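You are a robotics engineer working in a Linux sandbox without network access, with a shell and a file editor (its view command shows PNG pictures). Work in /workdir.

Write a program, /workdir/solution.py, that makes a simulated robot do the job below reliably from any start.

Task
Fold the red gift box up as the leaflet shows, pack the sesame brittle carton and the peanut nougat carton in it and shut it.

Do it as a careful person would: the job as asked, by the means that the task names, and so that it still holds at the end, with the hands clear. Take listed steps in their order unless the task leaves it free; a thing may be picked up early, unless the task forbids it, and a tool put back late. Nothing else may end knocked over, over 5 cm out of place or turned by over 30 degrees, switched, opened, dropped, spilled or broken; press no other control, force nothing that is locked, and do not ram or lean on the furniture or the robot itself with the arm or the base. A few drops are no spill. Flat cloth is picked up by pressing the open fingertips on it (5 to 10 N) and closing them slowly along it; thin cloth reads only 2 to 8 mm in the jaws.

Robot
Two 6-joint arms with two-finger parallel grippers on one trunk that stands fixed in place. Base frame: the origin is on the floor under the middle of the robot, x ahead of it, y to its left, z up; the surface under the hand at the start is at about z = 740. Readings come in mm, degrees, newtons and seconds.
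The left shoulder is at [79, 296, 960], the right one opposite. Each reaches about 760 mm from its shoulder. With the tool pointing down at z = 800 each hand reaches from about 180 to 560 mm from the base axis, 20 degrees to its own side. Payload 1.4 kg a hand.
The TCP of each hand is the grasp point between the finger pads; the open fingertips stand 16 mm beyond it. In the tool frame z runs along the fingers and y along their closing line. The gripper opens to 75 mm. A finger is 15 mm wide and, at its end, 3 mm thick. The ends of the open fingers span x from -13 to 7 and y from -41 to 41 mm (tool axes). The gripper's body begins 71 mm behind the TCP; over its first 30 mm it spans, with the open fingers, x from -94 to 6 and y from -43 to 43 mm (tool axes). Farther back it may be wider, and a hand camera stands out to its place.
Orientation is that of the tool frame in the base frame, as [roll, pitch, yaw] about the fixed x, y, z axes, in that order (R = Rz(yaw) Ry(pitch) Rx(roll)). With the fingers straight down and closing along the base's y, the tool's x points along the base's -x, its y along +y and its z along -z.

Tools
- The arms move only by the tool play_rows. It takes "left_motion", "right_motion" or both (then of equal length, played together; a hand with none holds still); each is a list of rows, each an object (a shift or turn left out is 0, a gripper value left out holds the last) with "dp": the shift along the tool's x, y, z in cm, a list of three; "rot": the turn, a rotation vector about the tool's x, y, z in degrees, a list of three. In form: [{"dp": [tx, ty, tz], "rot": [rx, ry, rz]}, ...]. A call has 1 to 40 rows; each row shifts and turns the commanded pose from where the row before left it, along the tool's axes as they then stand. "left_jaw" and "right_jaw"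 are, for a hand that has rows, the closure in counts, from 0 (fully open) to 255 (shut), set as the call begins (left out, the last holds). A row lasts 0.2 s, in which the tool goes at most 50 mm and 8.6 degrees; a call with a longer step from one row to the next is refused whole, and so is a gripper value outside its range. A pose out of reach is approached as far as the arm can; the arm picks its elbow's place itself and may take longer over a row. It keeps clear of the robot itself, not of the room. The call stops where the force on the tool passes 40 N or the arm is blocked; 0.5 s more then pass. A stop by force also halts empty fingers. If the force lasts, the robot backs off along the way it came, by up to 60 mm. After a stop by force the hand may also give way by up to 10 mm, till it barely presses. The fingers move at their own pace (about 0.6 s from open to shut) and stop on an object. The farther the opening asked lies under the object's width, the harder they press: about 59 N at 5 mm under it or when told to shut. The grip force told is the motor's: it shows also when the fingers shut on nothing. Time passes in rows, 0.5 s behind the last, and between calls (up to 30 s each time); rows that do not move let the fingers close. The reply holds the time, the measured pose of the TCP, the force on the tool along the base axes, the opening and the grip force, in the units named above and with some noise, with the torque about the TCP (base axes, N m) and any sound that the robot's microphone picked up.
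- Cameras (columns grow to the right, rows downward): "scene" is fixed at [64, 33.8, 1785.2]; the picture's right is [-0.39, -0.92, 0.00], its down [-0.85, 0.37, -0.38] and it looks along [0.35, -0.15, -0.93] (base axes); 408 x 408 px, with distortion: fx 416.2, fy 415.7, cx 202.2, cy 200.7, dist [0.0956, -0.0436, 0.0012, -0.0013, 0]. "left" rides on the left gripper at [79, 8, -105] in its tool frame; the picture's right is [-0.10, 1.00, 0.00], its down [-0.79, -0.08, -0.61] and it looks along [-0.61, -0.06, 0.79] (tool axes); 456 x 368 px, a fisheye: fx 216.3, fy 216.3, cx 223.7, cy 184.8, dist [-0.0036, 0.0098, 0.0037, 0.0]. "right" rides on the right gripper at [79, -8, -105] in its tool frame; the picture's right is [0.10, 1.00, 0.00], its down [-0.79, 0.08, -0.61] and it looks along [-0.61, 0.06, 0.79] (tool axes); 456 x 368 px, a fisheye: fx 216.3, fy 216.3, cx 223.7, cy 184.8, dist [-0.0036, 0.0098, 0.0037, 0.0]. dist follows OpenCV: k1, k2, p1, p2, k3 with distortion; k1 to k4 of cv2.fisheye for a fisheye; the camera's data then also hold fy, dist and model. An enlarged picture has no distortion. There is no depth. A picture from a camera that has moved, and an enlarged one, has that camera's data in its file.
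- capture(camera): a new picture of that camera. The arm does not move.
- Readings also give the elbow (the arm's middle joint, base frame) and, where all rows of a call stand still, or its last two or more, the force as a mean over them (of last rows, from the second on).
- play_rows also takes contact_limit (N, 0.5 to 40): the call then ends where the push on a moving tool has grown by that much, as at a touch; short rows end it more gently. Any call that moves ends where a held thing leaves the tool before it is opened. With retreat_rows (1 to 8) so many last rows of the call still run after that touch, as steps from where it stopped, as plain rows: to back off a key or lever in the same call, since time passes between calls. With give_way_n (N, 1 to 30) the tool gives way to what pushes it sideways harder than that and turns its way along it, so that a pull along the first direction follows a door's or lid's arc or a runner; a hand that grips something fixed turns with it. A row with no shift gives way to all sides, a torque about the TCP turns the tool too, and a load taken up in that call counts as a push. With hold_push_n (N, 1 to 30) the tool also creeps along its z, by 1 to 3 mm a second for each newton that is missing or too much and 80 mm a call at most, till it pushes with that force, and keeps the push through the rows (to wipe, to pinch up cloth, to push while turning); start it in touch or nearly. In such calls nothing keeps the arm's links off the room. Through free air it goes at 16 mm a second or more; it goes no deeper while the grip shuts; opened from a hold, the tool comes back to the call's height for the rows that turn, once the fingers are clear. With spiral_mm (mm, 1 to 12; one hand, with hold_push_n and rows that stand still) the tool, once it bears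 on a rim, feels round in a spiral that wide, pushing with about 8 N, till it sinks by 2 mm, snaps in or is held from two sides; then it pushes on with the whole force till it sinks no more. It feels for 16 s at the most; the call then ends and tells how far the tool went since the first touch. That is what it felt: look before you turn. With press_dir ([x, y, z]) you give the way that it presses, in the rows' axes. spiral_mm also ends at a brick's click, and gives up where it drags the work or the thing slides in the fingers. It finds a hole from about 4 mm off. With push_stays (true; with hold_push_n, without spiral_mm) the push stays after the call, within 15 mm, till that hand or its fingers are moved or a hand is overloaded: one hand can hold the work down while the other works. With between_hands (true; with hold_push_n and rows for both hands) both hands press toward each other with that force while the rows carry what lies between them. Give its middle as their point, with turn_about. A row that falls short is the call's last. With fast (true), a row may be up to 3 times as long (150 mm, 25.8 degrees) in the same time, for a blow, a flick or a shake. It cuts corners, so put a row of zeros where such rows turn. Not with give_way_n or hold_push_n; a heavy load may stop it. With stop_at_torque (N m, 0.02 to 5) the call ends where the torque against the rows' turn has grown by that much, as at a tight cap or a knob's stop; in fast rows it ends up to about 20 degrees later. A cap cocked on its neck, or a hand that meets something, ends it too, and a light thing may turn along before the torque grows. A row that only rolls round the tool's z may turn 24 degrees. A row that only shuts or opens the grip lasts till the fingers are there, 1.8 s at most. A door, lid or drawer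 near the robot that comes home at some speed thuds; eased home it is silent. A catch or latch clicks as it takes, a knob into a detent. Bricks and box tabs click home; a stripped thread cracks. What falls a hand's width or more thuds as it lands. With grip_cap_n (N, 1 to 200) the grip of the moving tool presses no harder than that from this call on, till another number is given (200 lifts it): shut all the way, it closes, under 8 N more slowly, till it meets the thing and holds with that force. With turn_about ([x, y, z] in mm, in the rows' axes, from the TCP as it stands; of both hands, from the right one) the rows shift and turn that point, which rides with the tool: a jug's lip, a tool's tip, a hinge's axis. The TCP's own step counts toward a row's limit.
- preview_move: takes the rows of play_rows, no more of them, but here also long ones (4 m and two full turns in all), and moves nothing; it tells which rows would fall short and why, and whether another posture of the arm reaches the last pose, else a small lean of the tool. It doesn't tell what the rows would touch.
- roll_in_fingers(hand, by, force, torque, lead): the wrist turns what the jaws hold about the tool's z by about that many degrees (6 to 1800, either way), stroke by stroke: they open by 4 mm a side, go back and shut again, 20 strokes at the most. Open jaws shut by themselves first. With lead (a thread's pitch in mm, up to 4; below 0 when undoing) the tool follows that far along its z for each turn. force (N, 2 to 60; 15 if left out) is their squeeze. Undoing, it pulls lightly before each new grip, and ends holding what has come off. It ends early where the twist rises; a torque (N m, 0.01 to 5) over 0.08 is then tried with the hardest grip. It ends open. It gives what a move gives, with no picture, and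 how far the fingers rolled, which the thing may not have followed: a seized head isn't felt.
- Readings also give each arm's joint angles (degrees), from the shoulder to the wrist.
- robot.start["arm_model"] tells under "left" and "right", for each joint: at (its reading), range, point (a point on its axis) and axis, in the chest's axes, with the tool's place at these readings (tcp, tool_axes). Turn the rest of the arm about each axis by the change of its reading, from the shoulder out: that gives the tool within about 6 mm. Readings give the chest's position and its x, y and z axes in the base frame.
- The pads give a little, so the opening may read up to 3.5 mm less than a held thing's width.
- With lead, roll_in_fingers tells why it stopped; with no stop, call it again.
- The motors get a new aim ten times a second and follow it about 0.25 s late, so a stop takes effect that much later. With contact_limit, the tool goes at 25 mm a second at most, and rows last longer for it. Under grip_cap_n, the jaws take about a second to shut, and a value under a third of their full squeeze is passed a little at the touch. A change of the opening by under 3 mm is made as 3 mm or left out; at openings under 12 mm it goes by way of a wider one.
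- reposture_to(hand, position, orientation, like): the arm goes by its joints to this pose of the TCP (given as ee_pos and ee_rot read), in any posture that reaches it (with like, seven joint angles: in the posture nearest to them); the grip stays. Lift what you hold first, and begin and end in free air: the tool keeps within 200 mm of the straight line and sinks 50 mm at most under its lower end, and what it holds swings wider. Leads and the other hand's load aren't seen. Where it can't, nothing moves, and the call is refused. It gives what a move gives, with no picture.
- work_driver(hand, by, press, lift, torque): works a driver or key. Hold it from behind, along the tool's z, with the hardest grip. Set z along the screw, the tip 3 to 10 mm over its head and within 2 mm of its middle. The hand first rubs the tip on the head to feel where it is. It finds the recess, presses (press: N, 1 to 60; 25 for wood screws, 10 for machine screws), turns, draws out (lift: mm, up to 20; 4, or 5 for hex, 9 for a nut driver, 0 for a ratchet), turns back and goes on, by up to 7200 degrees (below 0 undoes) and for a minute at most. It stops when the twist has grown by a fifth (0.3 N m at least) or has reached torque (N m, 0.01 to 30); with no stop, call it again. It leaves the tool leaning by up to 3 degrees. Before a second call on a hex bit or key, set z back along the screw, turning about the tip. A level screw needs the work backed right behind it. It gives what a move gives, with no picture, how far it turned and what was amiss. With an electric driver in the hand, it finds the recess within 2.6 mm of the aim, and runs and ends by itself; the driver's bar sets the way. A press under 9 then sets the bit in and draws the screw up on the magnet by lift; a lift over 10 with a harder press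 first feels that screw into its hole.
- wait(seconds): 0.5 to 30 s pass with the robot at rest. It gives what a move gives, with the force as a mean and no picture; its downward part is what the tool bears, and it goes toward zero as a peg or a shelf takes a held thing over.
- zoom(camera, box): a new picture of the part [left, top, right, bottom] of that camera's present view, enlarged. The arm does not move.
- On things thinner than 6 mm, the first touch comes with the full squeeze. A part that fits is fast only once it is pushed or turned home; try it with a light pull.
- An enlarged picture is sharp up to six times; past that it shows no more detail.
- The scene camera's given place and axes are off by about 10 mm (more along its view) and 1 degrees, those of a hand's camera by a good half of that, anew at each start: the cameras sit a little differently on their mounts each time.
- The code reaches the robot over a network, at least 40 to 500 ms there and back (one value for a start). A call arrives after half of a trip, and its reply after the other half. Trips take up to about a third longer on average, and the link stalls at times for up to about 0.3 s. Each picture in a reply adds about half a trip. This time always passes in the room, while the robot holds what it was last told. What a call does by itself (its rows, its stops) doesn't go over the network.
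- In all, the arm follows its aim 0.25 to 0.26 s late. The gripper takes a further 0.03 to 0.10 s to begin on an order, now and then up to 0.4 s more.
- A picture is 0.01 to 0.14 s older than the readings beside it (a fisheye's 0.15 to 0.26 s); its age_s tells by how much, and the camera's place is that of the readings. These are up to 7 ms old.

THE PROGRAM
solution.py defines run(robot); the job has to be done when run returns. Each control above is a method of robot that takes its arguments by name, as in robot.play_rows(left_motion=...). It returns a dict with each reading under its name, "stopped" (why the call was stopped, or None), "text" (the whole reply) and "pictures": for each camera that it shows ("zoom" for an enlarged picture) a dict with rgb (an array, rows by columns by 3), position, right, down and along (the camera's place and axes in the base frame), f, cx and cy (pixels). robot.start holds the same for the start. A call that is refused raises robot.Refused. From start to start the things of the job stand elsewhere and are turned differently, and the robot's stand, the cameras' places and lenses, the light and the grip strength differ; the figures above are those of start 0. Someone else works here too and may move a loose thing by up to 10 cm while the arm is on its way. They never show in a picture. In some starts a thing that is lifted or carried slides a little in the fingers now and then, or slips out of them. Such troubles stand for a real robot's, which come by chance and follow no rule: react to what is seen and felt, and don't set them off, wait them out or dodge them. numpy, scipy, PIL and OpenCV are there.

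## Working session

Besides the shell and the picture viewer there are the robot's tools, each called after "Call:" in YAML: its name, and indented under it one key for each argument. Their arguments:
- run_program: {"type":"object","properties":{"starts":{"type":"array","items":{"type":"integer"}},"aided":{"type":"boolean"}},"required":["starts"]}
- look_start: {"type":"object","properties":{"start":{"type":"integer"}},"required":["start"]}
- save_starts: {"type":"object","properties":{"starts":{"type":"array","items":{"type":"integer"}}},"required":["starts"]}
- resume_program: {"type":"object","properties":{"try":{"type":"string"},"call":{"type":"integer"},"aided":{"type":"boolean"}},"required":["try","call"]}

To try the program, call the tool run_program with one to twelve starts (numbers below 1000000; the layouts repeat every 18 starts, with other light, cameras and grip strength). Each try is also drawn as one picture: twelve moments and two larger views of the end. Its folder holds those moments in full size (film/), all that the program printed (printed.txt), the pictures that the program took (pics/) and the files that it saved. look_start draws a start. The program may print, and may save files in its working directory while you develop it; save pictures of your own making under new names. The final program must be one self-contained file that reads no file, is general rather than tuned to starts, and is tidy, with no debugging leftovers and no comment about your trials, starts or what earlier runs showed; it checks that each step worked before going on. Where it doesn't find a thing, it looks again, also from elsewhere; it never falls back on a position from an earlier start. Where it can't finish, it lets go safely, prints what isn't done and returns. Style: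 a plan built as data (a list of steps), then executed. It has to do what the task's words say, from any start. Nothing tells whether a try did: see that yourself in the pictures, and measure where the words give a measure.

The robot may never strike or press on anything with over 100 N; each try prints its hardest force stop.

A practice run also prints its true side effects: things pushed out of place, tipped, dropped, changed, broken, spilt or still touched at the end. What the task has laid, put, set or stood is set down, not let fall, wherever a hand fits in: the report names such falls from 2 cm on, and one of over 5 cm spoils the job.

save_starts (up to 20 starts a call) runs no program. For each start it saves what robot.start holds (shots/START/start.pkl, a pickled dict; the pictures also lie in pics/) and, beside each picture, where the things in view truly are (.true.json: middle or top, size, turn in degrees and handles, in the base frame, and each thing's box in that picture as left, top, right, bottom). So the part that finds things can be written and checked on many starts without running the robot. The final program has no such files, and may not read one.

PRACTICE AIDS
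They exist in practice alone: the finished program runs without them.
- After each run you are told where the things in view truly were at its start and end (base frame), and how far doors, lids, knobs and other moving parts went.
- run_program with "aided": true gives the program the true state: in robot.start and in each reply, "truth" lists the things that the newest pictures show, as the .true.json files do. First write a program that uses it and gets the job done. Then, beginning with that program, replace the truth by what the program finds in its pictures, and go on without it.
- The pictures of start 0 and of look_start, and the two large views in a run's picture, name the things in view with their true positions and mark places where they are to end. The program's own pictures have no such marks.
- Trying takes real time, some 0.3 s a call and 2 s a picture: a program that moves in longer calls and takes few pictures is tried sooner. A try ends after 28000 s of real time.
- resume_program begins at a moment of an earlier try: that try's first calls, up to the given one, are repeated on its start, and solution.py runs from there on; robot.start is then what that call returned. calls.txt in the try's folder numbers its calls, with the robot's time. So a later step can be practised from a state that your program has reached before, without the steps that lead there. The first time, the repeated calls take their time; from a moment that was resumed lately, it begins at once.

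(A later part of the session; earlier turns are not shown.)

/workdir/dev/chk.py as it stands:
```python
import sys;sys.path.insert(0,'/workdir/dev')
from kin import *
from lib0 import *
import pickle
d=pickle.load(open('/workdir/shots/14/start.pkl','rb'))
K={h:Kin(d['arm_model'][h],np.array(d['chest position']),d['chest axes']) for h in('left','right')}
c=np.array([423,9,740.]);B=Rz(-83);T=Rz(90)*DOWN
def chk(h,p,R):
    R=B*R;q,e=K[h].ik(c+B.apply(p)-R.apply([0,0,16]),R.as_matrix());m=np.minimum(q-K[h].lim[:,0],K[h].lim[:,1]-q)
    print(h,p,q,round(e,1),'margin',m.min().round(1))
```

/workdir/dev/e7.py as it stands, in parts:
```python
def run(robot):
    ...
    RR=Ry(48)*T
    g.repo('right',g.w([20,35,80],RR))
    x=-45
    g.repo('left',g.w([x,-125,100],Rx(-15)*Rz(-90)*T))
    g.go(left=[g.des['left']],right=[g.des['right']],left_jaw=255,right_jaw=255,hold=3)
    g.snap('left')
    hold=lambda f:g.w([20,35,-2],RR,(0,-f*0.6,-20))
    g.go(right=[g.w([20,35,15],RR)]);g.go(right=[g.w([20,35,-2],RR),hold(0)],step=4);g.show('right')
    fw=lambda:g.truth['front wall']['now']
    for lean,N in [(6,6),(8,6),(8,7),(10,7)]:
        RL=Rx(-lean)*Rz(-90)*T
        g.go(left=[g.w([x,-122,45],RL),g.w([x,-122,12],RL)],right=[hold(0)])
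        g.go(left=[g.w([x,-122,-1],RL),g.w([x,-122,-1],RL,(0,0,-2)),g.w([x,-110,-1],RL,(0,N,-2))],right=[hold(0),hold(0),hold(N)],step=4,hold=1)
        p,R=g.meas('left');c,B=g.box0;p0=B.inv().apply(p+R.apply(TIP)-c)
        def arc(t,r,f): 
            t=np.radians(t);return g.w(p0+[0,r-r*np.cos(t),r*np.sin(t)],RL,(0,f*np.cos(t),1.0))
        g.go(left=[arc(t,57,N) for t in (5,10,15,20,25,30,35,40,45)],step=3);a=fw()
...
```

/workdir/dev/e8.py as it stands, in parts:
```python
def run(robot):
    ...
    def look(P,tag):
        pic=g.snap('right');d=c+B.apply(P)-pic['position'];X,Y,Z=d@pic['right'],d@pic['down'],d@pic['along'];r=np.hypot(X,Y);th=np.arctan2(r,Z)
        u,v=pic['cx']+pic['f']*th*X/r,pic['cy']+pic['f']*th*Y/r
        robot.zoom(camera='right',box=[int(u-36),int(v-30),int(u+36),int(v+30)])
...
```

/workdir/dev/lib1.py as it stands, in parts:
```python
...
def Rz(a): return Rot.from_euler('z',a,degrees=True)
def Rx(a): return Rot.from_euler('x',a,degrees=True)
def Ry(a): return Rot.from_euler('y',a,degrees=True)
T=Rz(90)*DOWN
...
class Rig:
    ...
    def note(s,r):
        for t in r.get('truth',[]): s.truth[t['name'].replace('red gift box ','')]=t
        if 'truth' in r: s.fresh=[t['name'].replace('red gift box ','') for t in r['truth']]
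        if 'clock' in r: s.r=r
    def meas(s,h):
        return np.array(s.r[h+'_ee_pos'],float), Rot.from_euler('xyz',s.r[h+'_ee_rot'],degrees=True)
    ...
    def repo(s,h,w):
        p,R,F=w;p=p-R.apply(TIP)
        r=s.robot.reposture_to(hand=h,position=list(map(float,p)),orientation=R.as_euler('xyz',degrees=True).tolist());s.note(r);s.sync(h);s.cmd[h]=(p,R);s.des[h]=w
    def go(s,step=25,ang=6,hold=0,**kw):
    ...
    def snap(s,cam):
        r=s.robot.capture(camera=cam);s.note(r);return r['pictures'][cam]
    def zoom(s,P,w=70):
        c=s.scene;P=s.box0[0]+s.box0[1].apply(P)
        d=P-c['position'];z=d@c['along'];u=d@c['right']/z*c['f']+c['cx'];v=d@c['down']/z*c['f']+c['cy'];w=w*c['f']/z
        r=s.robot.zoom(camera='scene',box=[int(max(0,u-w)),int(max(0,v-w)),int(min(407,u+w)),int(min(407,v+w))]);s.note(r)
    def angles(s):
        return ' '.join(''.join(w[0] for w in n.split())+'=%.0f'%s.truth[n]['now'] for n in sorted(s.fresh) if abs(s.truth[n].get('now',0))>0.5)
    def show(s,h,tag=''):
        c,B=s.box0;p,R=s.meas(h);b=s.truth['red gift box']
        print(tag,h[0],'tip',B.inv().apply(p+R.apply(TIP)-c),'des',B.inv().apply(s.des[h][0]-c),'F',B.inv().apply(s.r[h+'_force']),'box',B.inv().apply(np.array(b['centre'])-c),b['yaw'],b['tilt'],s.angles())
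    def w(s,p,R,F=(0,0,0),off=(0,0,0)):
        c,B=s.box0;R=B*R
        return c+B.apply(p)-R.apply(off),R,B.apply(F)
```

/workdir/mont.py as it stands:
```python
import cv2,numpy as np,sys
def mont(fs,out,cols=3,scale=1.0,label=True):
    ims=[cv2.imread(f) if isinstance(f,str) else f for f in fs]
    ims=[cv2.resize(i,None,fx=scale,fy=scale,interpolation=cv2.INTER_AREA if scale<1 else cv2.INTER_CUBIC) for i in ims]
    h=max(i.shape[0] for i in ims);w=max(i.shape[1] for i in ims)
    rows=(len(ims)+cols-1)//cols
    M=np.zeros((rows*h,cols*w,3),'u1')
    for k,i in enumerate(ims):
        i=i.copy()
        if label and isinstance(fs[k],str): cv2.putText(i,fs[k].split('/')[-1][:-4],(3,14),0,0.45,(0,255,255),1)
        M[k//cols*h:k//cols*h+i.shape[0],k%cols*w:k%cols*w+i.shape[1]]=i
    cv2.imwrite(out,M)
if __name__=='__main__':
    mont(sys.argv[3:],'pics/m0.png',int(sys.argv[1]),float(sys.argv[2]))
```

View /workdir/pics/m0.png

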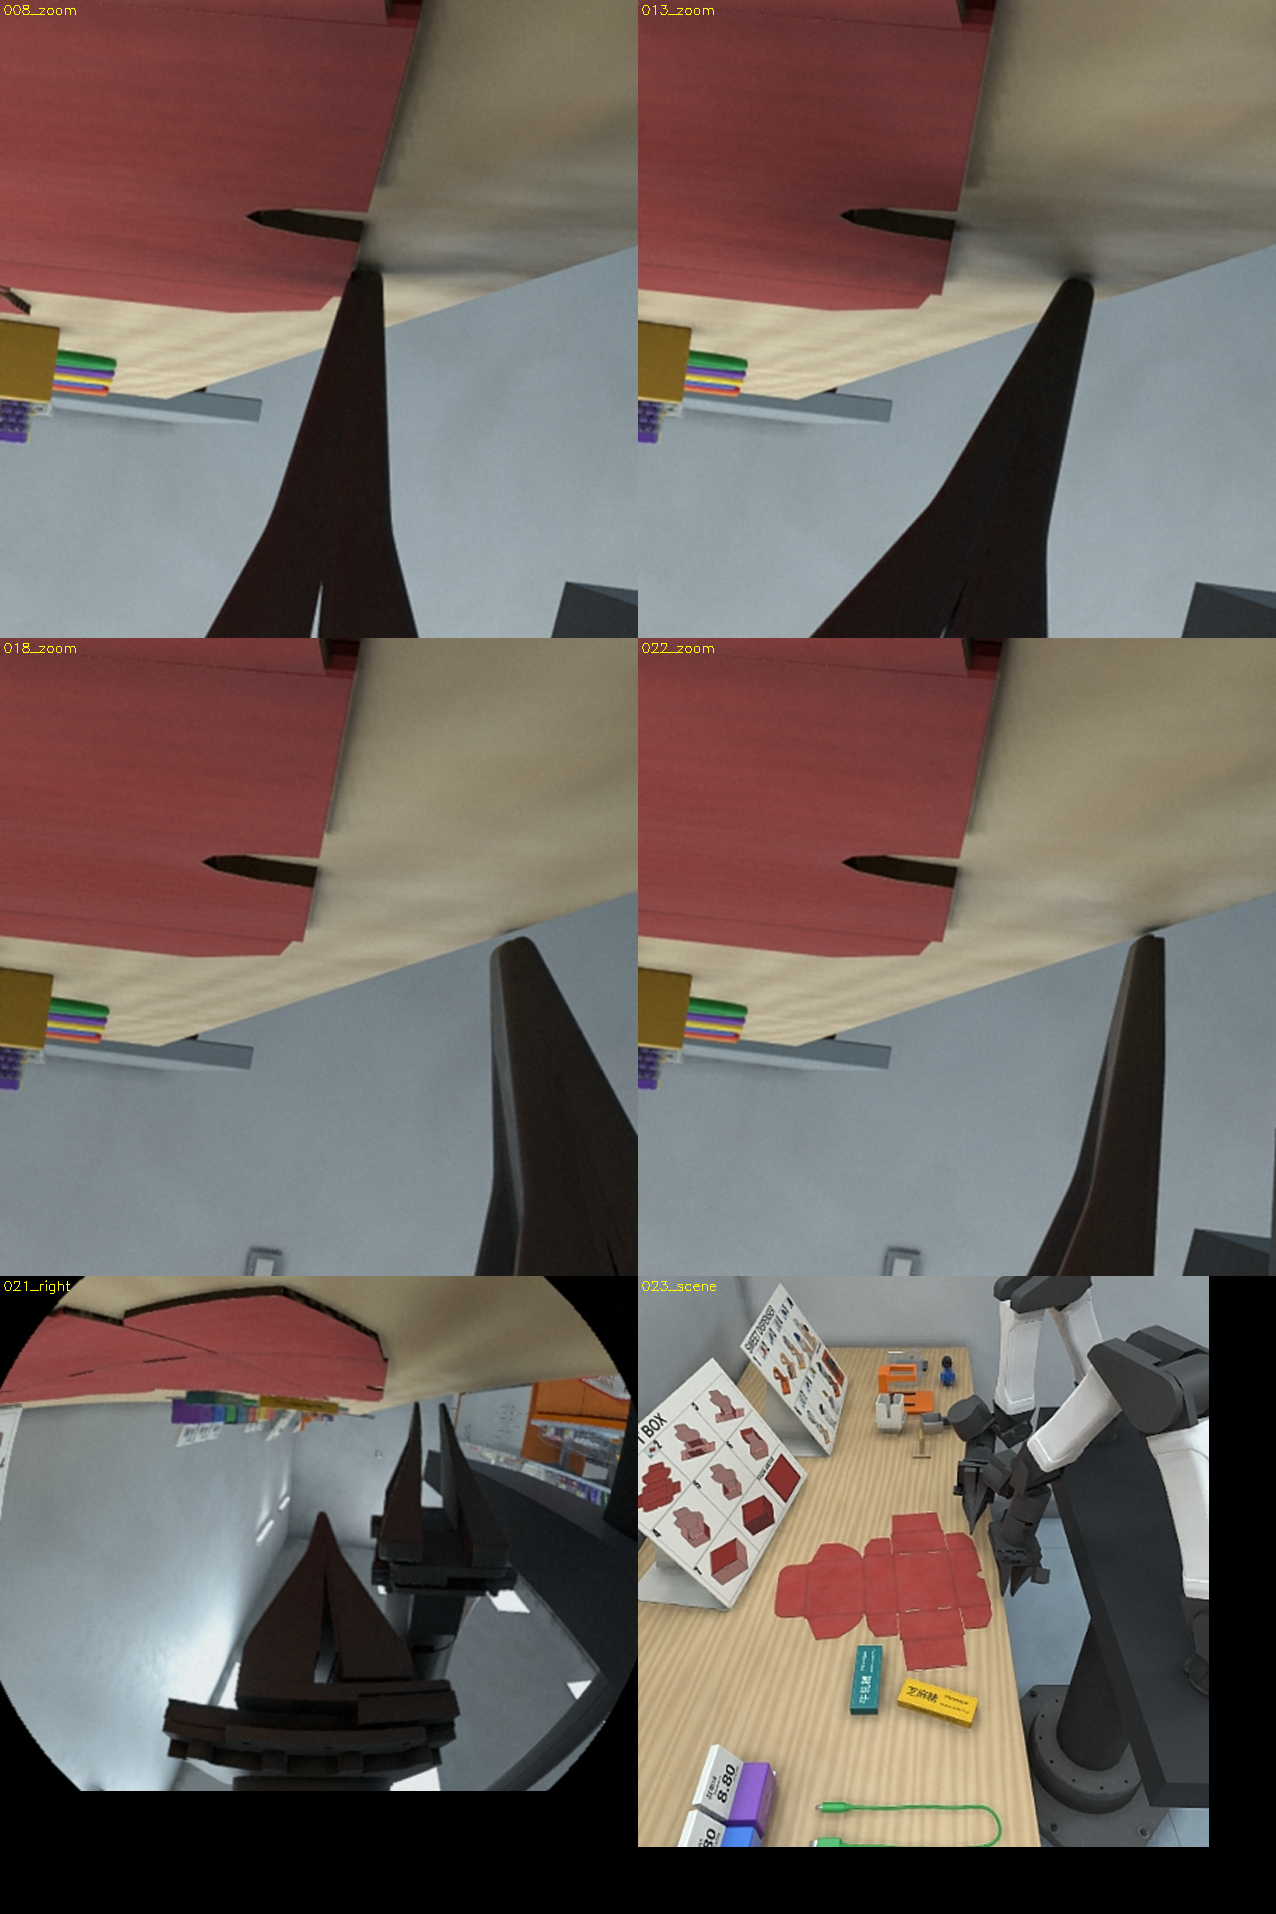

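```bash
cd /workdir; cat > dev/e9.py <<'E'
def run(robot):
    g=Rig(robot)
    RR=Ry(48)*T
    hp=[45,35]
    g.repo('right',g.w(hp+[80],RR))
    x=-50
    g.repo('left',g.w([x,-100,100],Rx(10)*Rz(-90)*T))
    g.go(left=[g.des['left']],right=[g.des['right']],left_jaw=0,right_jaw=255,hold=3)
    g.snap('left')
    hold=lambda f:g.w(hp+[-2],RR,(0,-f*0.6,-22))
    g.go(right=[g.w(hp+[15],RR)]);g.go(right=[g.w(hp+[-2],RR),hold(0)],step=4);g.show('right')
    fw=lambda:g.truth['front wall']['now']
    off=(0,37.5,0)
    W=lambda p,F=(0,0,0):g.w(p,RL,F,off)
    for lean,N in [(8,5),(8,3),(15,5),(15,3),(22,5),(30,5),(12,8),(12,5)]:
        RL=Rx(lean)*Rz(-90)*T
        g.go(left=[W([x,-119,35]),W([x,-119,10])],right=[hold(0)])
        g.go(left=[W([x,-119,-1]),W([x,-108,-1],(0,N+2,0)),W([x,-110,1],(0,N,0))],right=[hold(0),hold(N),hold(N)],step=4,hold=1)
        p,R=g.meas('left');c,B=g.box0;p0=B.inv().apply(p+R.apply(TIP+off)-c)
        def arc(t,r,f): 
            t=np.radians(t);return W(p0+[0,r-r*np.cos(t),r*np.sin(t)],(0,f*np.cos(t),1.0))
        F=B.inv().apply(g.r['left_force'])
        if lean==8 and N==5: robot.zoom(camera='left',box=[250,110,340,200])
        g.go(left=[arc(t,57,N) for t in (5,10,17)],step=3);a=fw()
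        g.go(left=[W([x,-125,25])],right=[hold(0)])
        print(lean,N,p0,F,a,'rest',fw(),g.truth['red gift box']['centre'],g.truth['red gift box']['yaw'])
    g.snap('left');g.snap('scene')
E
cat dev/kin.py dev/lib1.py dev/e9.py > solution.py;  python3 - <<'E'
exec(open('dev/chk.py').read())
print((Rz(-90)*T).as_matrix())
E
```

```text
[[-1.  0.  0.]
 [ 0.  1.  0.]
 [ 0.  0. -1.]]
```

```bash
cd /workdir; sed -i 's/off=(0,37.5,0)/off=np.array([0,-37.5,0])/; s/box=\[250,110,340,200\]/box=[125,120,215,200]/' dev/e9.py; cat dev/kin.py dev/lib1.py dev/e9.py > solution.py
```

```text
(no output)
```

Call:
run_program:
  starts: [14]
  aided: true

```text
start 14: the program ran to its end; ended at 76 s after 41 calls; force stops 0; side effects: gift box is still touched; picture: runs/014_start14/film.png
truly, at the start (base frame, mm): red gift box middle [423.0, 9.0, 741.0], turned -83.0 degrees; sesame brittle carton middle [407.0, 272.0, 749.0], turned 161.0 degrees; red gift box inside top [427.0, 9.0, 742.0], turned -83.0 degrees; peanut nougat carton middle [515.0, 231.0, 749.0], turned -90.0 degrees; price ticket middle [436.0, -440.0, 768.0], turned -90.0 degrees; ticket rest middle [435.0, -440.0, 749.0], turned -90.0 degrees; catch cup middle [385.0, -549.0, 757.0], turned -82.0 degrees; wheel housing middle [515.0, -540.0, 783.0], turned -96.0 degrees; red gift box left inner wall middle [403.0, 177.0, 741.0], turned to 0.0 degrees (shut 90.0, open 0.0); red gift box left wall top middle [406.0, 147.0, 741.0], turned to 0.0 degrees (shut 90.0, open 0.0); red gift box left front ear middle [331.0, 98.0, 741.0], turned to -0.0 degrees (shut 90.0, open 0.0); red gift box left outer wall middle [410.0, 116.0, 741.0], turned to -0.0 degrees (shut 90.0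, open 0.0); green lead middle [422.0, 440.0, 742.0]; dispenser stand middle [483.0, -680.0, 790.0], turned -90.0 degrees; red gift box left back ear middle [491.0, 117.0, 741.0], turned to 0.0 degrees (shut 90.0, open 0.0); red gift box front wall middle [342.0, -1.0, 741.0], turned to 0.0 degrees (shut 90.0, open 0.0)
truly, at the end (base frame, mm): red gift box middle [425.0, 10.0, 741.0], turned -84.0 degrees; sesame brittle carton middle [407.0, 272.0, 749.0], turned 161.0 degrees; red gift box inside top [429.0, 10.0, 742.0], turned -84.0 degrees; peanut nougat carton middle [515.0, 231.0, 749.0], turned -90.0 degrees; red gift box right outer wall middle [436.0, -97.0, 741.0], turned to 0.0 degrees (shut 90.0, open 0.0); red gift box front wall middle [343.0, 1.0, 741.0], turned to -0.0 degrees (shut 90.0, open 0.0); red gift box right back ear middle [515.0, -81.0, 741.0], turned to 0.1 degrees (shut 90.0, open 0.0); red gift box back wall middle [507.0, 18.0, 741.0], turned to 0.1 degrees (shut 90.0, open 0.0); red gift box left front ear middle [334.0, 100.0, 741.0], turned to -0.0 degrees (shut 90.0, open 0.0); red gift box right wall top middle [439.0, -128.0, 741.0], turned to -0.0 degrees (shut 90.0, open 0.0); red gift box right inner wall middle [442.0, -159.0, 741.0], turned to -0.0 degrees (shut 90.0, open 0.0); red gift box right front ear middle [354.0, -97.0, 741.0], turned to 0.0 degrees (shut 90.0, open 0.0); red gift box left outer wall middle [414.0, 117.0, 741.0], turned to 0.6 degrees (shut 90.0, open 0.0); red gift box right lid wing middle [599.0, -64.0, 741.0], turned to 0.0 degrees (shut 90.0, open 0.0); red gift box lid middle [588.0, 27.0, 741.0], turned to -0.0 degrees (shut 90.0, open 0.0); red gift box left wall top middle [411.0,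 148.0, 742.0], turned to -0.0 degrees (shut 90.0, open 0.0)
truly, parts that move: red gift box left inner wall turns from 90 (shut) to 0 (open) degrees: 0 at the start, 0 to 0 on the way, 0 at the end; red gift box left wall top turns from 90 (shut) to 0 (open) degrees: 0 at the start, 0 to 0 on the way, -0 at the end; red gift box left front ear turns from 90 (shut) to 0 (open) degrees: -0 at the start, -0 to -0 on the way, -0 at the end; red gift box left outer wall turns from 90 (shut) to 0 (open) degrees: -0 at the start, -0 to 0.6 on the way, 0.6 at the end; red gift box left back ear turns from 90 (shut) to 0 (open) degrees: 0 at the start, 0 to 0 on the way, 0 at the end; red gift box front wall turns from 90 (shut) to 0 (open) degrees: 0 at the start, 0 to 1 on the way, -0 at the end; red gift box right outer wall turns from 90 (shut) to 0 (open) degrees: -0 at the start, -0 to -0 on the way, 0 at the end; red gift box right back ear turns from 90 (shut) to 0 (open) degrees: 0 at the start, 0 to 0.1 on the way, 0.1 at the end
 r tip [47.2 35.  -2.7] des [45. 35. -2.] F [ 0.6 -1.8 23.8] box [0. 0. 1.] -83.0 0 
8 5 [ -49.7 -104.9    1.5] [ 0.8 -2.7 -1.3] 0.5 rest 0.5 [424.0, 9.0, 741.0] -83.0
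8 3 [ -50.9 -105.1    1.2] [ 2.1 -0.6 -1.2] 1.0 rest 1.0 [424.0, 9.0, 741.0] -84.0
15 5 [ -48.7 -103.7    1. ] [ 1.9 -2.5 -1.7] 0.6 rest 0.6 [425.0, 10.0, 741.0] -84.0
15 3 [ -49.5 -104.5    1.2] [ 3.7  1.6 -1.6] 0.1 rest 0.1 [425.0, 10.0, 741.0] -84.0
22 5 [-45.1 -88.7   7.2] [ 1.   0.2 -0.8] -0.0 rest -0.0 [425.0, 10.0, 741.0] -84.0
30 5 [-44.9 -88.8   7.9] [ 1.2  0.7 -1.8] -0.0 rest -0.0 [425.0, 10.0, 741.0] -84.0
12 8 [-36.9 -63.8  11.4] [ 1.4  2.  -1.3] -0.0 rest -0.0 [425.0, 10.0, 741.0] -84.0
12 5 [-43.3 -88.    3.7] [ 0.4  2.1 -1.5] -0.0 rest -0.0 [425.0, 10.0, 741.0] -84.0
```

```bash
cd /workdir; cat > dev/vis.py <<'E'
import cv2
import numpy as np
from scipy.spatial.transform import Rotation as Rot

CARD = 1.6
def _panels():
    """name: (parent, point on the crease, crease axis, outline), all in the flat blank's frame."""
    ear = [(76, 55.9), (121, 55.9), (124.9, 59.8), (124.9, 94), (100.4, 108.3), (76, 110)]
    wing = [(70, 113.2), (77, 114.2), (86, 118), (94.4, 124.2), (103, 133.2), (119.7, 157.5), (119.7, 194), (70, 211.8)]
    tuck = [(66, 216.4), (66, 247.5), (64.2, 255.6), (59.3, 262.8), (52.3, 267.6), (44, 269.3)]
    rect = lambda x0, x1, y0, y1: [(x0, y0), (x1, y0), (x1, y1), (x0, y1)]
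    out = {'floor': (None, None, None, rect(-78, 78, -53.5, 53.5)),
           'front': ('floor', (0, -53.5), (-1, 0), rect(-76, 76, -111.8, -53.5)),
           'back': ('floor', (0, 53.5), (1, 0), rect(-76, 76, 53.5, 111.6)),
           'lid': ('back', (0, 111.6), (1, 0), rect(-70.3, 70.3, 111.6, 216.4)),
           'tuck': ('lid', (0, 216.4), (1, 0), tuck + [(-x, y) for x, y in tuck[::-1]])}
    for side, s in (('L', -1), ('R', 1)):
        m = lambda pts, t=1: [(s * x, t * y) for x, y in pts]
        out['outer' + side] = ('floor', (s * 78, 0), (0, -s), m(rect(78, 136.2, -54.3, 54.3)))
        out['top' + side] = ('outer' + side, (s * 136.2, 0), (0, -s), m(rect(136.2, 141, -51.3, 51.3)))
        out['inner' + side] = ('top' + side, (s * 141, 0), (0, -s), m([(141, -51.2), (197, -48.2), (197, 48.2), (141, 51.2)]))
        out['earF' + side] = ('front', (s * 76, 0), (0, -s), m(ear, -1))
        out['earB' + side] = ('back', (s * 76, 0), (0, -s), m(ear))
        out['wing' + side] = ('lid', (s * 70, 0), (0, -s), m(wing))
    return out
PANELS = _panels()
FOLDS = [n for n in PANELS if n != 'floor']

def turn(axis, deg):
    a = np.asarray(axis, float); d = np.radians(deg)
    K = np.array([[0, -a[2], a[1]], [a[2], 0, -a[0]], [-a[1], a[0], 0]])
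    return np.eye(3) + np.sin(d) * K + (1 - np.cos(d)) * K @ K

def ccw(pts):
    p = np.array(pts, float); q = np.roll(p, -1, 0)
    return p if (p[:, 0] * q[:, 1] - p[:, 1] * q[:, 0]).sum() > 0 else p[::-1]
OUTLINE = {n: ccw(v[3]) for n, v in PANELS.items()}

def frames(angles):
    """Each panel's rotation and shift from the flat blank to its folded place."""
    out = {'floor': (np.eye(3), np.zeros(3))}
    for n in FOLDS:
        parent, at, axis, _ = PANELS[n]
        R, t = out[parent]; at = np.r_[at, CARD / 2]; Q = turn(np.r_[axis, 0], angles.get(n, 0))
        out[n] = R @ Q, t + R @ (at - Q @ at)
    return out

def _edge_samples(gap=4.0):
    rows = []
    def add(n, a, b):
        L = np.linalg.norm(b - a); d = (b - a) / L; k = max(1, int((L - 3) / gap))
        for u in (np.arange(k) + 0.5) / k:
            p = a + d * (1.5 + u * (L - 3))
            notch = n == 'front' and p[1] < -111 and abs(p[0]) < 13
            tab = n.startswith('inner') and abs(p[0]) > 196 and 16 < abs(p[1]) < 41
            if not notch and not tab: rows.append((list(PANELS).index(n), *p, *d))
    for n, P in OUTLINE.items():
        for a, b in zip(P, np.roll(P, -1, 0)): add(n, a, b)
    return np.array(rows)
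EDGE = _edge_samples()

class Camera:
    """A picture with its lens and its place (R: columns right, down, along)."""
    def __init__(s, pic):
        s.rgb = pic['rgb']; s.c = np.array(pic['position'], float)
        s.R = Rot.from_matrix(np.array([pic['right'], pic['down'], pic['along']], float).T).as_matrix()
        s.f = np.array([pic['f'], pic.get('fy', pic['f'])]); s.o = np.array([pic['cx'], pic['cy']])
        s.model = pic.get('model'); s.k = pic.get('dist')
    def lens(s, X):
        if s.model == 'fisheye':
            r = np.hypot(X[..., 0], X[..., 1]) + 1e-9; t = np.arctan2(r, X[..., 2]); k = s.k; t2 = t * t
            u = X[..., :2] * (t * (1 + t2 * (k[0] + t2 * (k[1] + t2 * (k[2] + t2 * k[3])))) / r)[..., None]
        else:
            u = X[..., :2] / np.maximum(X[..., 2:], 1e-3)
            if s.k is not None:
                u = np.clip(u, -1.1, 1.1)
                k = s.k; x, y = u[..., 0], u[..., 1]; r2 = x * x + y * y; g = 1 + r2 * (k[0] + r2 * (k[1] + r2 * k[4]))
                u = np.stack([x * g + 2 * k[2] * x * y + k[3] * (r2 + 2 * x * x), y * g + k[2] * (r2 + 2 * y * y) + 2 * k[3] * x * y], -1)
        return u * s.f + s.o
    def project(s, P):
        return s.lens((P - s.c) @ s.R)
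    def rays(s, uv):
        want = (np.asarray(uv, float) - s.o) / s.f; u = want.copy()
        for _ in range(6):
            if s.model == 'fisheye':
                t = np.linalg.norm(u, axis=-1, keepdims=True) + 1e-9; X = np.concatenate([u / t * np.sin(t), np.cos(t)], -1)
            else:
                X = np.concatenate([u, np.ones_like(u[..., :1])], -1)
            u = u + want - (s.lens(X) - s.o) / s.f
        return X / np.linalg.norm(X, axis=-1, keepdims=True) @ s.R.T
    def inside(s, uv, edge=3):
        h, w = s.rgb.shape[:2]
        ok = (uv[..., 0] > edge) & (uv[..., 0] < w - 1 - edge) & (uv[..., 1] > edge) & (uv[..., 1] < h - 1 - edge)
        return ok & (np.linalg.norm(uv - s.o, axis=-1) < 228) if s.model == 'fisheye' else ok

def sample(img, uv):
    return cv2.remap(img, uv[..., 0].astype('f4'), uv[..., 1].astype('f4'), cv2.INTER_LINEAR, borderMode=cv2.BORDER_REPLICATE)

def redness(rgb):
    f = rgb.astype('f4')
    return (f[..., 0] - np.maximum(f[..., 1], f[..., 2])) / (f[..., 0] + f[..., 1] + 12)

def first_hit(fr, c, d):
    """Distance along the rays d from c to the nearest panel, and that panel's index."""
    best = np.full(len(d), np.inf); who = np.full(len(d), -1)
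    for i, (n, P) in enumerate(OUTLINE.items()):
        R, t = fr[n]; o = (c - t) @ R; e = d @ R
        k = (CARD / 2 - o[2]) / np.where(np.abs(e[:, 2]) < 1e-9, 1e-9, e[:, 2]); p = o[:2] + k[:, None] * e[:, :2]
        E = np.roll(P, -1, 0) - P; N = np.c_[E[:, 1], -E[:, 0]]
        hit = (k > 0) & (k < best) & ((p @ N.T - (P * N).sum(1)).max(1) <= 0)
        best[hit] = k[hit]; who[hit] = i
    return best, who

def outline_points(cam, fr):
    """The model's points that show against the background: place, panel, pixel and outward normal."""
    idx = EDGE[:, 0].astype(int); names = list(PANELS)
    R = np.array([fr[n][0] for n in names])[idx]; t = np.array([fr[n][1] for n in names])[idx]
    up = np.einsum('ni,ni->n', cam.c - t, R[:, :, 2]) > CARD / 2
    P = np.einsum('nij,nj->ni', R, np.c_[EDGE[:, 1:3], up * CARD]) + t
    D = np.einsum('nij,nj->ni', R[:, :, :2], EDGE[:, 3:5])
    uv = cam.project(P); tan = cam.project(P + 0.5 * D) - uv
    size = np.linalg.norm(tan, axis=1) + 1e-9; nrm = np.c_[-tan[:, 1], tan[:, 0]] / size[:, None] * np.where(up, 1, -1)[:, None]
    ok = cam.inside(uv) & ((P - cam.c) @ cam.R[:, 2] > 5)
    P, idx, uv, nrm, size = P[ok], idx[ok], uv[ok], nrm[ok], size[ok]
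    ok = np.ones(len(P), bool)
    for off in (1.2, 2.5, 4):
        ok &= first_hit(fr, cam.c, cam.rays(uv + off * nrm))[1] < 0
    ok &= first_hit(fr, cam.c, cam.rays(uv - 2.5 * nrm))[1] >= 0
    return P[ok], idx[ok], uv[ok], nrm[ok], np.minimum(1, size[ok] * 8 / 3)

def find_edges(cam, uv, nrm, reach):
    """How far along each normal the picture goes from red to not red (nan where it does not)."""
    if not hasattr(cam, 'red'):
        f = cam.rgb.astype('f4'); cam.red = np.clip(redness(cam.rgb), 0.1, 0.3); cam.lin = f[..., 0] - 1.17 * f[..., 1]
    steps = np.arange(-reach - 3, reach + 3.01, 0.5); at = uv[:, None] + steps[None, :, None] * nrm[:, None]
    red = sample(cam.red, at); lin = sample(cam.lin, at)
    score = (red[:, :-12] + red[:, 2:-10] - red[:, 10:-2] - red[:, 12:]) / 0.4
    fall = lin[:, 5:-7] - lin[:, 7:-5]; mid = steps[6:-6]
    fall = fall / (np.maximum(lin[:, 1:-11], 8))
    good = (score > 0.55) & cam.inside(at[:, 6:-6])
    if getattr(cam, 'hidden', None) is not None: good &= sample(cam.hidden, at[:, 6:-6]) == 0
    k = np.argmax(np.where(good, np.minimum(fall, 0.7) - 0.5 * np.abs(mid) / (reach + 4), -9), 1); i = np.arange(len(k))
    w = np.clip(fall[i[:, None], np.clip(k[:, None] + np.arange(-2, 3), 0, len(mid) - 1)], 0, None) ** 2 + 1e-9
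    return np.where(good[i, k], mid[k] + (w @ np.arange(-1, 1.1, 0.5)) / w.sum(1), np.nan)

ANCESTORS = np.zeros((len(PANELS), len(FOLDS)))
for _i, _n in enumerate(PANELS):
    while _n != 'floor':
        ANCESTORS[_i, FOLDS.index(_n)] = 1; _n = PANELS[_n][0]

def fit(cams, angles, slack, loose=(10, 4), reaches=(24, 24, 16, 12, 8, 5, 3, 3)):
    """Moves the cameras (box frame) and the fold angles until the model's outline lies on the pictures'."""
    a0 = np.array([angles.get(n, 0.) for n in FOLDS]); a = a0.copy(); na = len(a)
    prior = np.r_[[1 / max(slack.get(n, 0), 0.05) for n in FOLDS], ([1 / loose[0]] * 3 + [1 / loose[1]] * 3) * len(cams)]
    start = [(c.c.copy(), c.R.copy()) for c in cams]
    for reach in reaches:
        fr = frames(dict(zip(FOLDS, a))); Js, rs, ws, ids = [], [], [], []
        piv = np.array([fr[n][0] @ np.r_[PANELS[n][1], CARD / 2] + fr[n][1] for n in FOLDS])
        axis = np.array([fr[n][0] @ np.r_[PANELS[n][2], 0] for n in FOLDS])
        for v, cam in enumerate(cams):
            P, idx, uv, nrm, w = outline_points(cam, fr)
            if getattr(cam, 'hidden', None) is not None and len(P):
                ok = sample(cam.hidden, uv[None])[0] == 0; P, idx, uv, nrm, w = P[ok], idx[ok], uv[ok], nrm[ok], w[ok]
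            if not len(P): continue
            g = np.stack([((cam.project(P + 0.1 * e) - uv) * nrm).sum(1) / 0.1 for e in np.eye(3)], 1)
            J = np.zeros((len(P), len(prior)))
            J[:, :na] = np.einsum('nkj,nj->nk', np.cross(axis[None], P[:, None] - piv[None]), g) * ANCESTORS[idx] * np.pi / 180
            J[:, na + 6 * v:na + 6 * v + 3] = -g; J[:, na + 6 * v + 3:na + 6 * v + 6] = -np.cross(P - cam.c, g) * np.pi / 180
            Js.append(J); rs.append(find_edges(cam, uv, nrm, reach)); ws.append(w); ids.append(idx)
        if not Js: return None
        J, r, w0, idx = np.vstack(Js), np.concatenate(rs), np.concatenate(ws), np.concatenate(ids)
        ok = np.isfinite(r); r = np.where(ok, r, 0)
        x0 = np.concatenate([a - a0] + [np.r_[c.c - p, np.degrees(Rot.from_matrix(c.R @ R.T).as_rotvec())] for c, (p, R) in zip(cams, start)])
        x = np.zeros(len(prior)); noise = 1.0 + reach / 6
        for scale in (reach / 2, reach / 3, reach / 4, reach / 5, reach / 5):
            w = ok * w0 / (1 + ((r - J @ x) / scale) ** 2) ** 2 / noise ** 2
            A = J.T @ (J * w[:, None]) + np.diag(prior ** 2)
            x = np.linalg.solve(A, J.T @ (w * r) - prior ** 2 * x0)
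        a += x[:na]
        for v, cam in enumerate(cams):
            cam.c = cam.c + x[na + 6 * v:na + 6 * v + 3]; cam.R = Rot.from_rotvec(np.radians(x[na + 6 * v + 3:na + 6 * v + 6])).as_matrix() @ cam.R
    good = ok & (np.abs(r - J @ x) < 1.0); C = np.linalg.inv(A)
    return dict(angles=dict(zip(FOLDS, a)), sigma=dict(zip(FOLDS, np.sqrt(np.diag(C))[:na])), cov=C, good=int(good.sum()), total=len(r),
                rms=float(np.sqrt(np.mean((r - J @ x)[good] ** 2))) if good.any() else 9., seen={n: (int(good[idx == i].sum()), int((idx == i).sum())) for i, n in enumerate(PANELS)})
E
cat > dev/vt.py <<'E'
import sys,json,glob,pickle,time;sys.path.insert(0,'/workdir/dev');sys.path.insert(0,'/workdir')
from vis import *
from kin import *
from mont import mont
np.set_printoptions(precision=2,suppress=True,linewidth=200)
def load(f):
    j=json.load(open(f[:-3]+'json'));j['rgb']=cv2.imread(f)[...,::-1].copy();return j
def to_box(cam,c,yaw):
    B=turn([0,0,1],yaw);cam.c=B.T@(cam.c-np.r_[c[:2],740]);cam.R=B.T@cam.R
def draw(cam,ang,S=2):
    im=cv2.resize(cam.rgb[...,::-1],None,fx=S,fy=S,interpolation=cv2.INTER_CUBIC)
    P,idx,uv,nrm,w=outline_points(cam,frames(ang));r=find_edges(cam,uv,nrm,3)
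    for p,e in zip(uv,r): cv2.circle(im,tuple(int(x) for x in np.round((p+0.5)*S-0.5)),1,(0,255,0) if abs(e)<1 else (255,0,255),-1)
    return im
E
python3 - <<'E'
exec(open('dev/vt.py').read())
ims=[]
for s,c,yaw in((14,(423,9),-83),(1,(292,-57),-81)):
  for f in sorted(glob.glob(f'runs/009_start{s}/pics/*t.png'))[2:]:
    cam=Camera(load(f));to_box(cam,c,yaw);c0,R0=cam.c.copy(),cam.R.copy();t=time.time()
    r=fit([cam],{},{})
    tip=np.array([0,-11,144.])
    if s==14: print(f[-13:],r['good'],r['total'],round(r['rms'],2),cam.c-c0,np.degrees(Rot.from_matrix(cam.R@R0.T).as_rotvec()),'tip',cam.c+cam.R@tip-c0-R0@tip,round(time.time()-t,2))
    ims.append(draw(cam,{}))
mont(ims[::12],'pics/m0.png',2,0.8)
E
```

```text
/005_left.png 245 282 0.17 [ 5.01 -7.7   3.45] [ 2.17 -1.64  1.7 ] tip [ 5.28 -4.21  6.47] 0.15
/011_left.png 189 236 0.13 [ 3.05 -5.51  6.31] [ 2.69 -0.47  1.14] tip [5.05 1.36 4.38] 0.14
/017_left.png 243 289 0.12 [  4.06 -12.8    3.08] [ 2.47 -1.56  1.62] tip [ 5.17 -6.75  7.23] 0.13
/023_left.png 210 292 0.13 [ 0.85 -7.1   3.86] [ 1.9  -0.07  1.24] tip [ 0.15 -1.66  5.25] 0.14
/029_left.png 242 289 0.11 [ 0.14 -6.29  3.95] [1.58 0.3  1.05] tip [-1.71 -2.18  5.56] 0.16
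/035_left.png 267 291 0.18 [ 4.4  -9.64  3.75] [ 1.83 -1.57  1.72] tip [ 3.65 -5.79  8.07] 0.15
/041_left.png 233 290 0.13 [  0.75 -10.71   5.26] [ 1.83 -1.36  1.51] tip [ 1.59 -5.17  9.23] 0.15
/047_left.png 204 286 0.13 [ 5.35 -7.16  3.25] [ 2.61 -0.98  1.36] tip [ 5.7  -2.09  6.25] 0.16
/053_left.png 191 243 0.17 [ 5.84 -7.33  4.83] [ 2.18 -1.11  1.37] tip [ 5.73 -3.43  8.16] 0.15
/059_left.png 149 288 0.15 [-0.78 -6.52  2.37] [ 1.56 -0.57  1.41] tip [-1.09 -1.71  4.65] 0.16
/066_left.png 184 208 0.11 [ 7.14 -9.19  2.13] [ 2.47 -0.96  1.49] tip [ 6.76 -4.4   5.88] 0.15
/072_left.png 251 275 0.18 [ 4.64 -9.05  5.76] [ 1.71 -2.1   1.52] tip [ 4.41 -7.08  8.75] 0.17
080_right.png 269 291 0.16 [ 2.2   0.29 -8.38] [ 1.09 -0.08  0.71] tip [ 1.19  1.78 -6.65] 0.16
086_right.png 200 201 0.19 [-1.31  2.84 -8.98] [1.4  0.01 0.38] tip [-1.87  3.4  -6.97] 0.13
092_right.png 193 289 0.12 [ 0.42  5.02 -5.64] [-0.09  0.41  0.59] tip [-0.82  4.46 -5.44] 0.16
098_right.png 159 291 0.14 [-1.03  2.47 -7.34] [0.7  0.7  0.71] tip [-2.76  3.67 -6.81] 0.16
104_right.png 213 288 0.14 [-4.17 -1.22 -8.74] [1.67 0.13 0.57] tip [-4.92  0.26 -6.89] 0.15
110_right.png 251 285 0.19 [ 3.26  2.49 -7.26] [0.69 0.09 0.8 ] tip [ 1.69  3.18 -6.  ] 0.15
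116_right.png 243 291 0.15 [-2.18  3.36 -7.56] [1.06 0.38 0.57] tip [-2.92  3.98 -6.6 ] 0.15
122_right.png 175 288 0.18 [ 0.46 -0.03 -8.16] [1.02 0.31 0.89] tip [-1.29  1.52 -6.69] 0.14
127_right.png 209 290 0.13 [ 1.43  3.52 -7.56] [0.57 0.4  0.76] tip [-0.15  3.7  -6.45] 0.15
133_right.png 192 247 0.2 [ -1.6   -2.62 -10.63] [ 1.26 -0.05  0.76] tip [-2.42 -0.99 -9.16] 0.15
139_right.png 250 292 0.16 [-0.29 -0.97 -8.99] [1.07 0.18 0.87] tip [-1.65  0.46 -7.62] 0.15
145_right.png 212 293 0.09 [ 0.38  3.3  -6.99] [0.33 0.37 0.67] tip [-0.84  3.47 -6.48] 0.15
```

View /workdir/pics/m0.png

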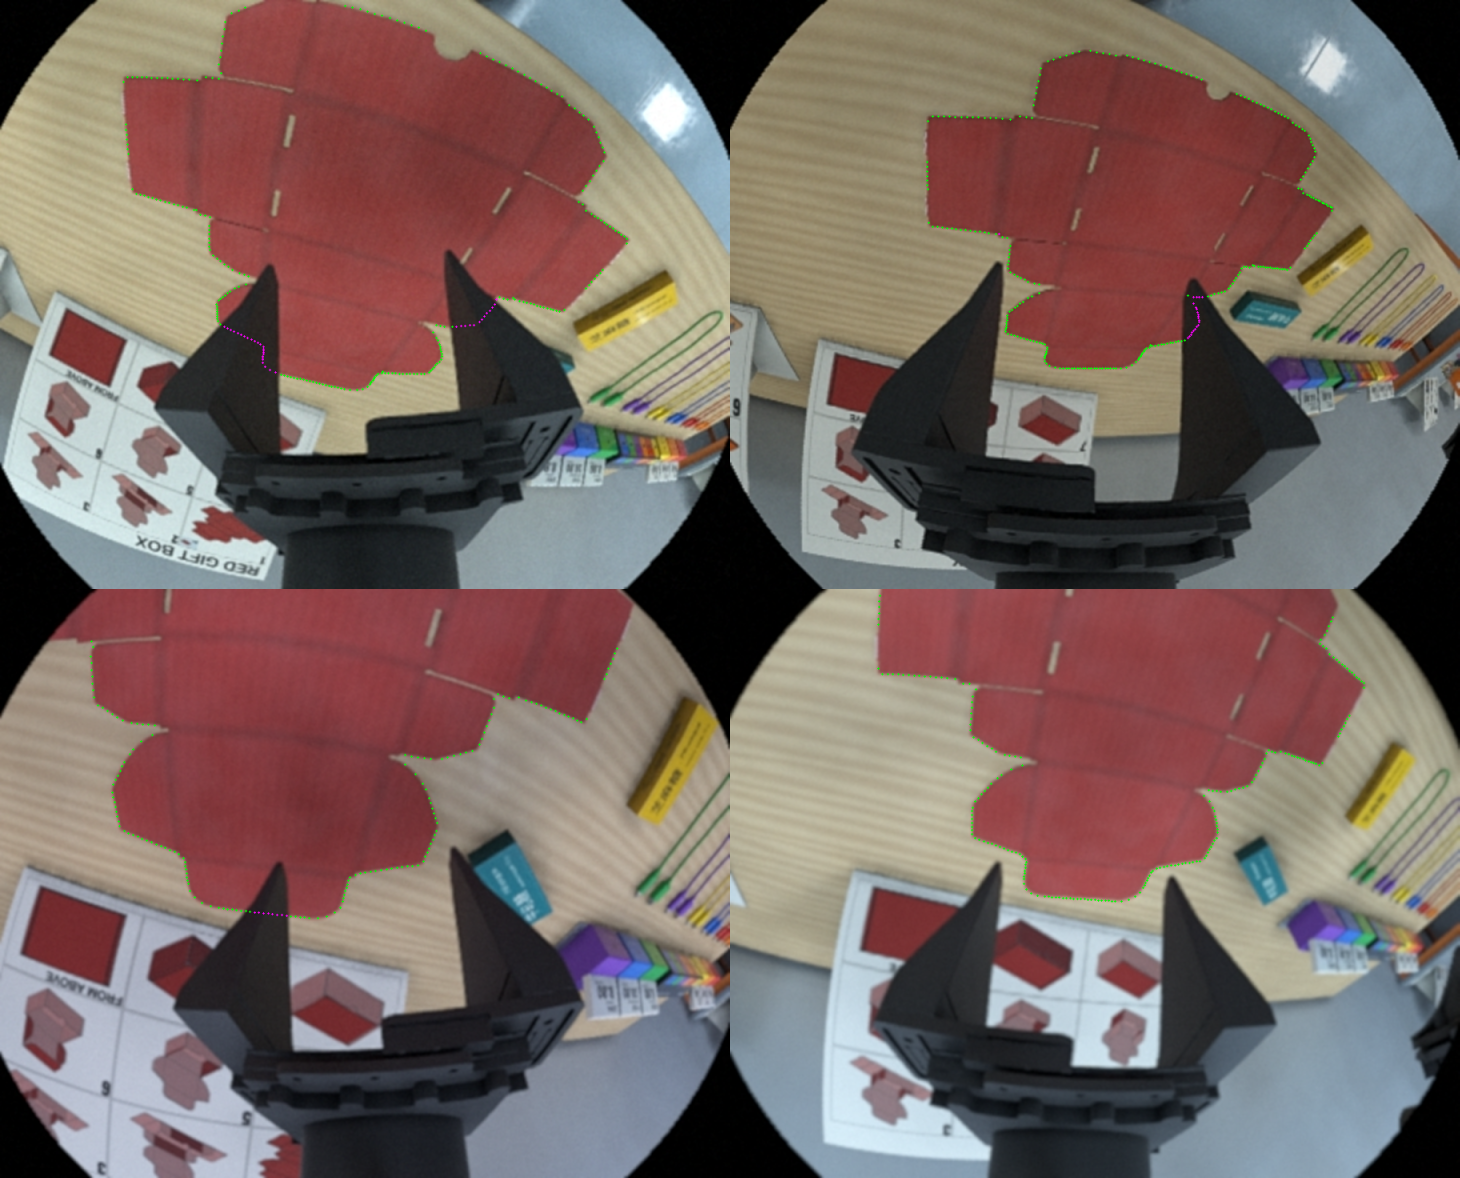

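```bash
cd /workdir; python3 - <<'E'
exec(open('dev/vt.py').read())
ims=[]
for h in('left','right'):
  for s in range(0,18,2):
    p=load(f'shots/{s}/pics/000_{h}.png');im=p['rgb'][...,::-1].copy()
    d=pickle.load(open(f'shots/{s}/start.pkl','rb'));cam=Camera(p)
    R=Rot.from_euler('xyz',d[h+'_ee_rot'],degrees=True).as_matrix();t=np.array(d[h+'_ee_pos'])
    if s<6: print(h,s,R.T@(cam.c-t),(R.T@cam.R).round(3).tolist())
    im=cv2.resize(im[130:230,140:320],None,fx=2.6,fy=2.6,interpolation=cv2.INTER_CUBIC)
    for P in([5,37.5,16],[5,-37.5,16],[0,37.5,0],[0,-37.5,0]):
        u=cam.project(t+R@P);cv2.circle(im,tuple(int(x) for x in (u-[140,130]+.5)*2.6),2,(0,255,0),-1)
    ims.append(im)
mont(ims,'pics/m0.png',3,1)
E
```

```text
left 0 [  79.42    7.67 -105.11] [[-0.097, -0.787, -0.609], [0.995, -0.078, -0.059], [-0.001, -0.612, 0.791]]
left 2 [  79.79    8.1  -105.03] [[-0.099, -0.786, -0.61], [0.995, -0.078, -0.06], [-0.0, -0.613, 0.79]]
left 4 [  79.02    7.95 -104.96] [[-0.097, -0.787, -0.61], [0.995, -0.077, -0.06], [0.0, -0.613, 0.79]]
right 0 [  79.43   -8.74 -104.38] [[0.098, -0.787, -0.609], [0.995, 0.077, 0.061], [-0.001, -0.612, 0.791]]
right 2 [  80.33   -8.29 -104.  ] [[0.097, -0.786, -0.61], [0.995, 0.077, 0.06], [0.0, -0.613, 0.79]]
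right 4 [  78.1    -6.98 -103.95] [[0.098, -0.787, -0.609], [0.995, 0.077, 0.06], [-0.0, -0.612, 0.791]]
```

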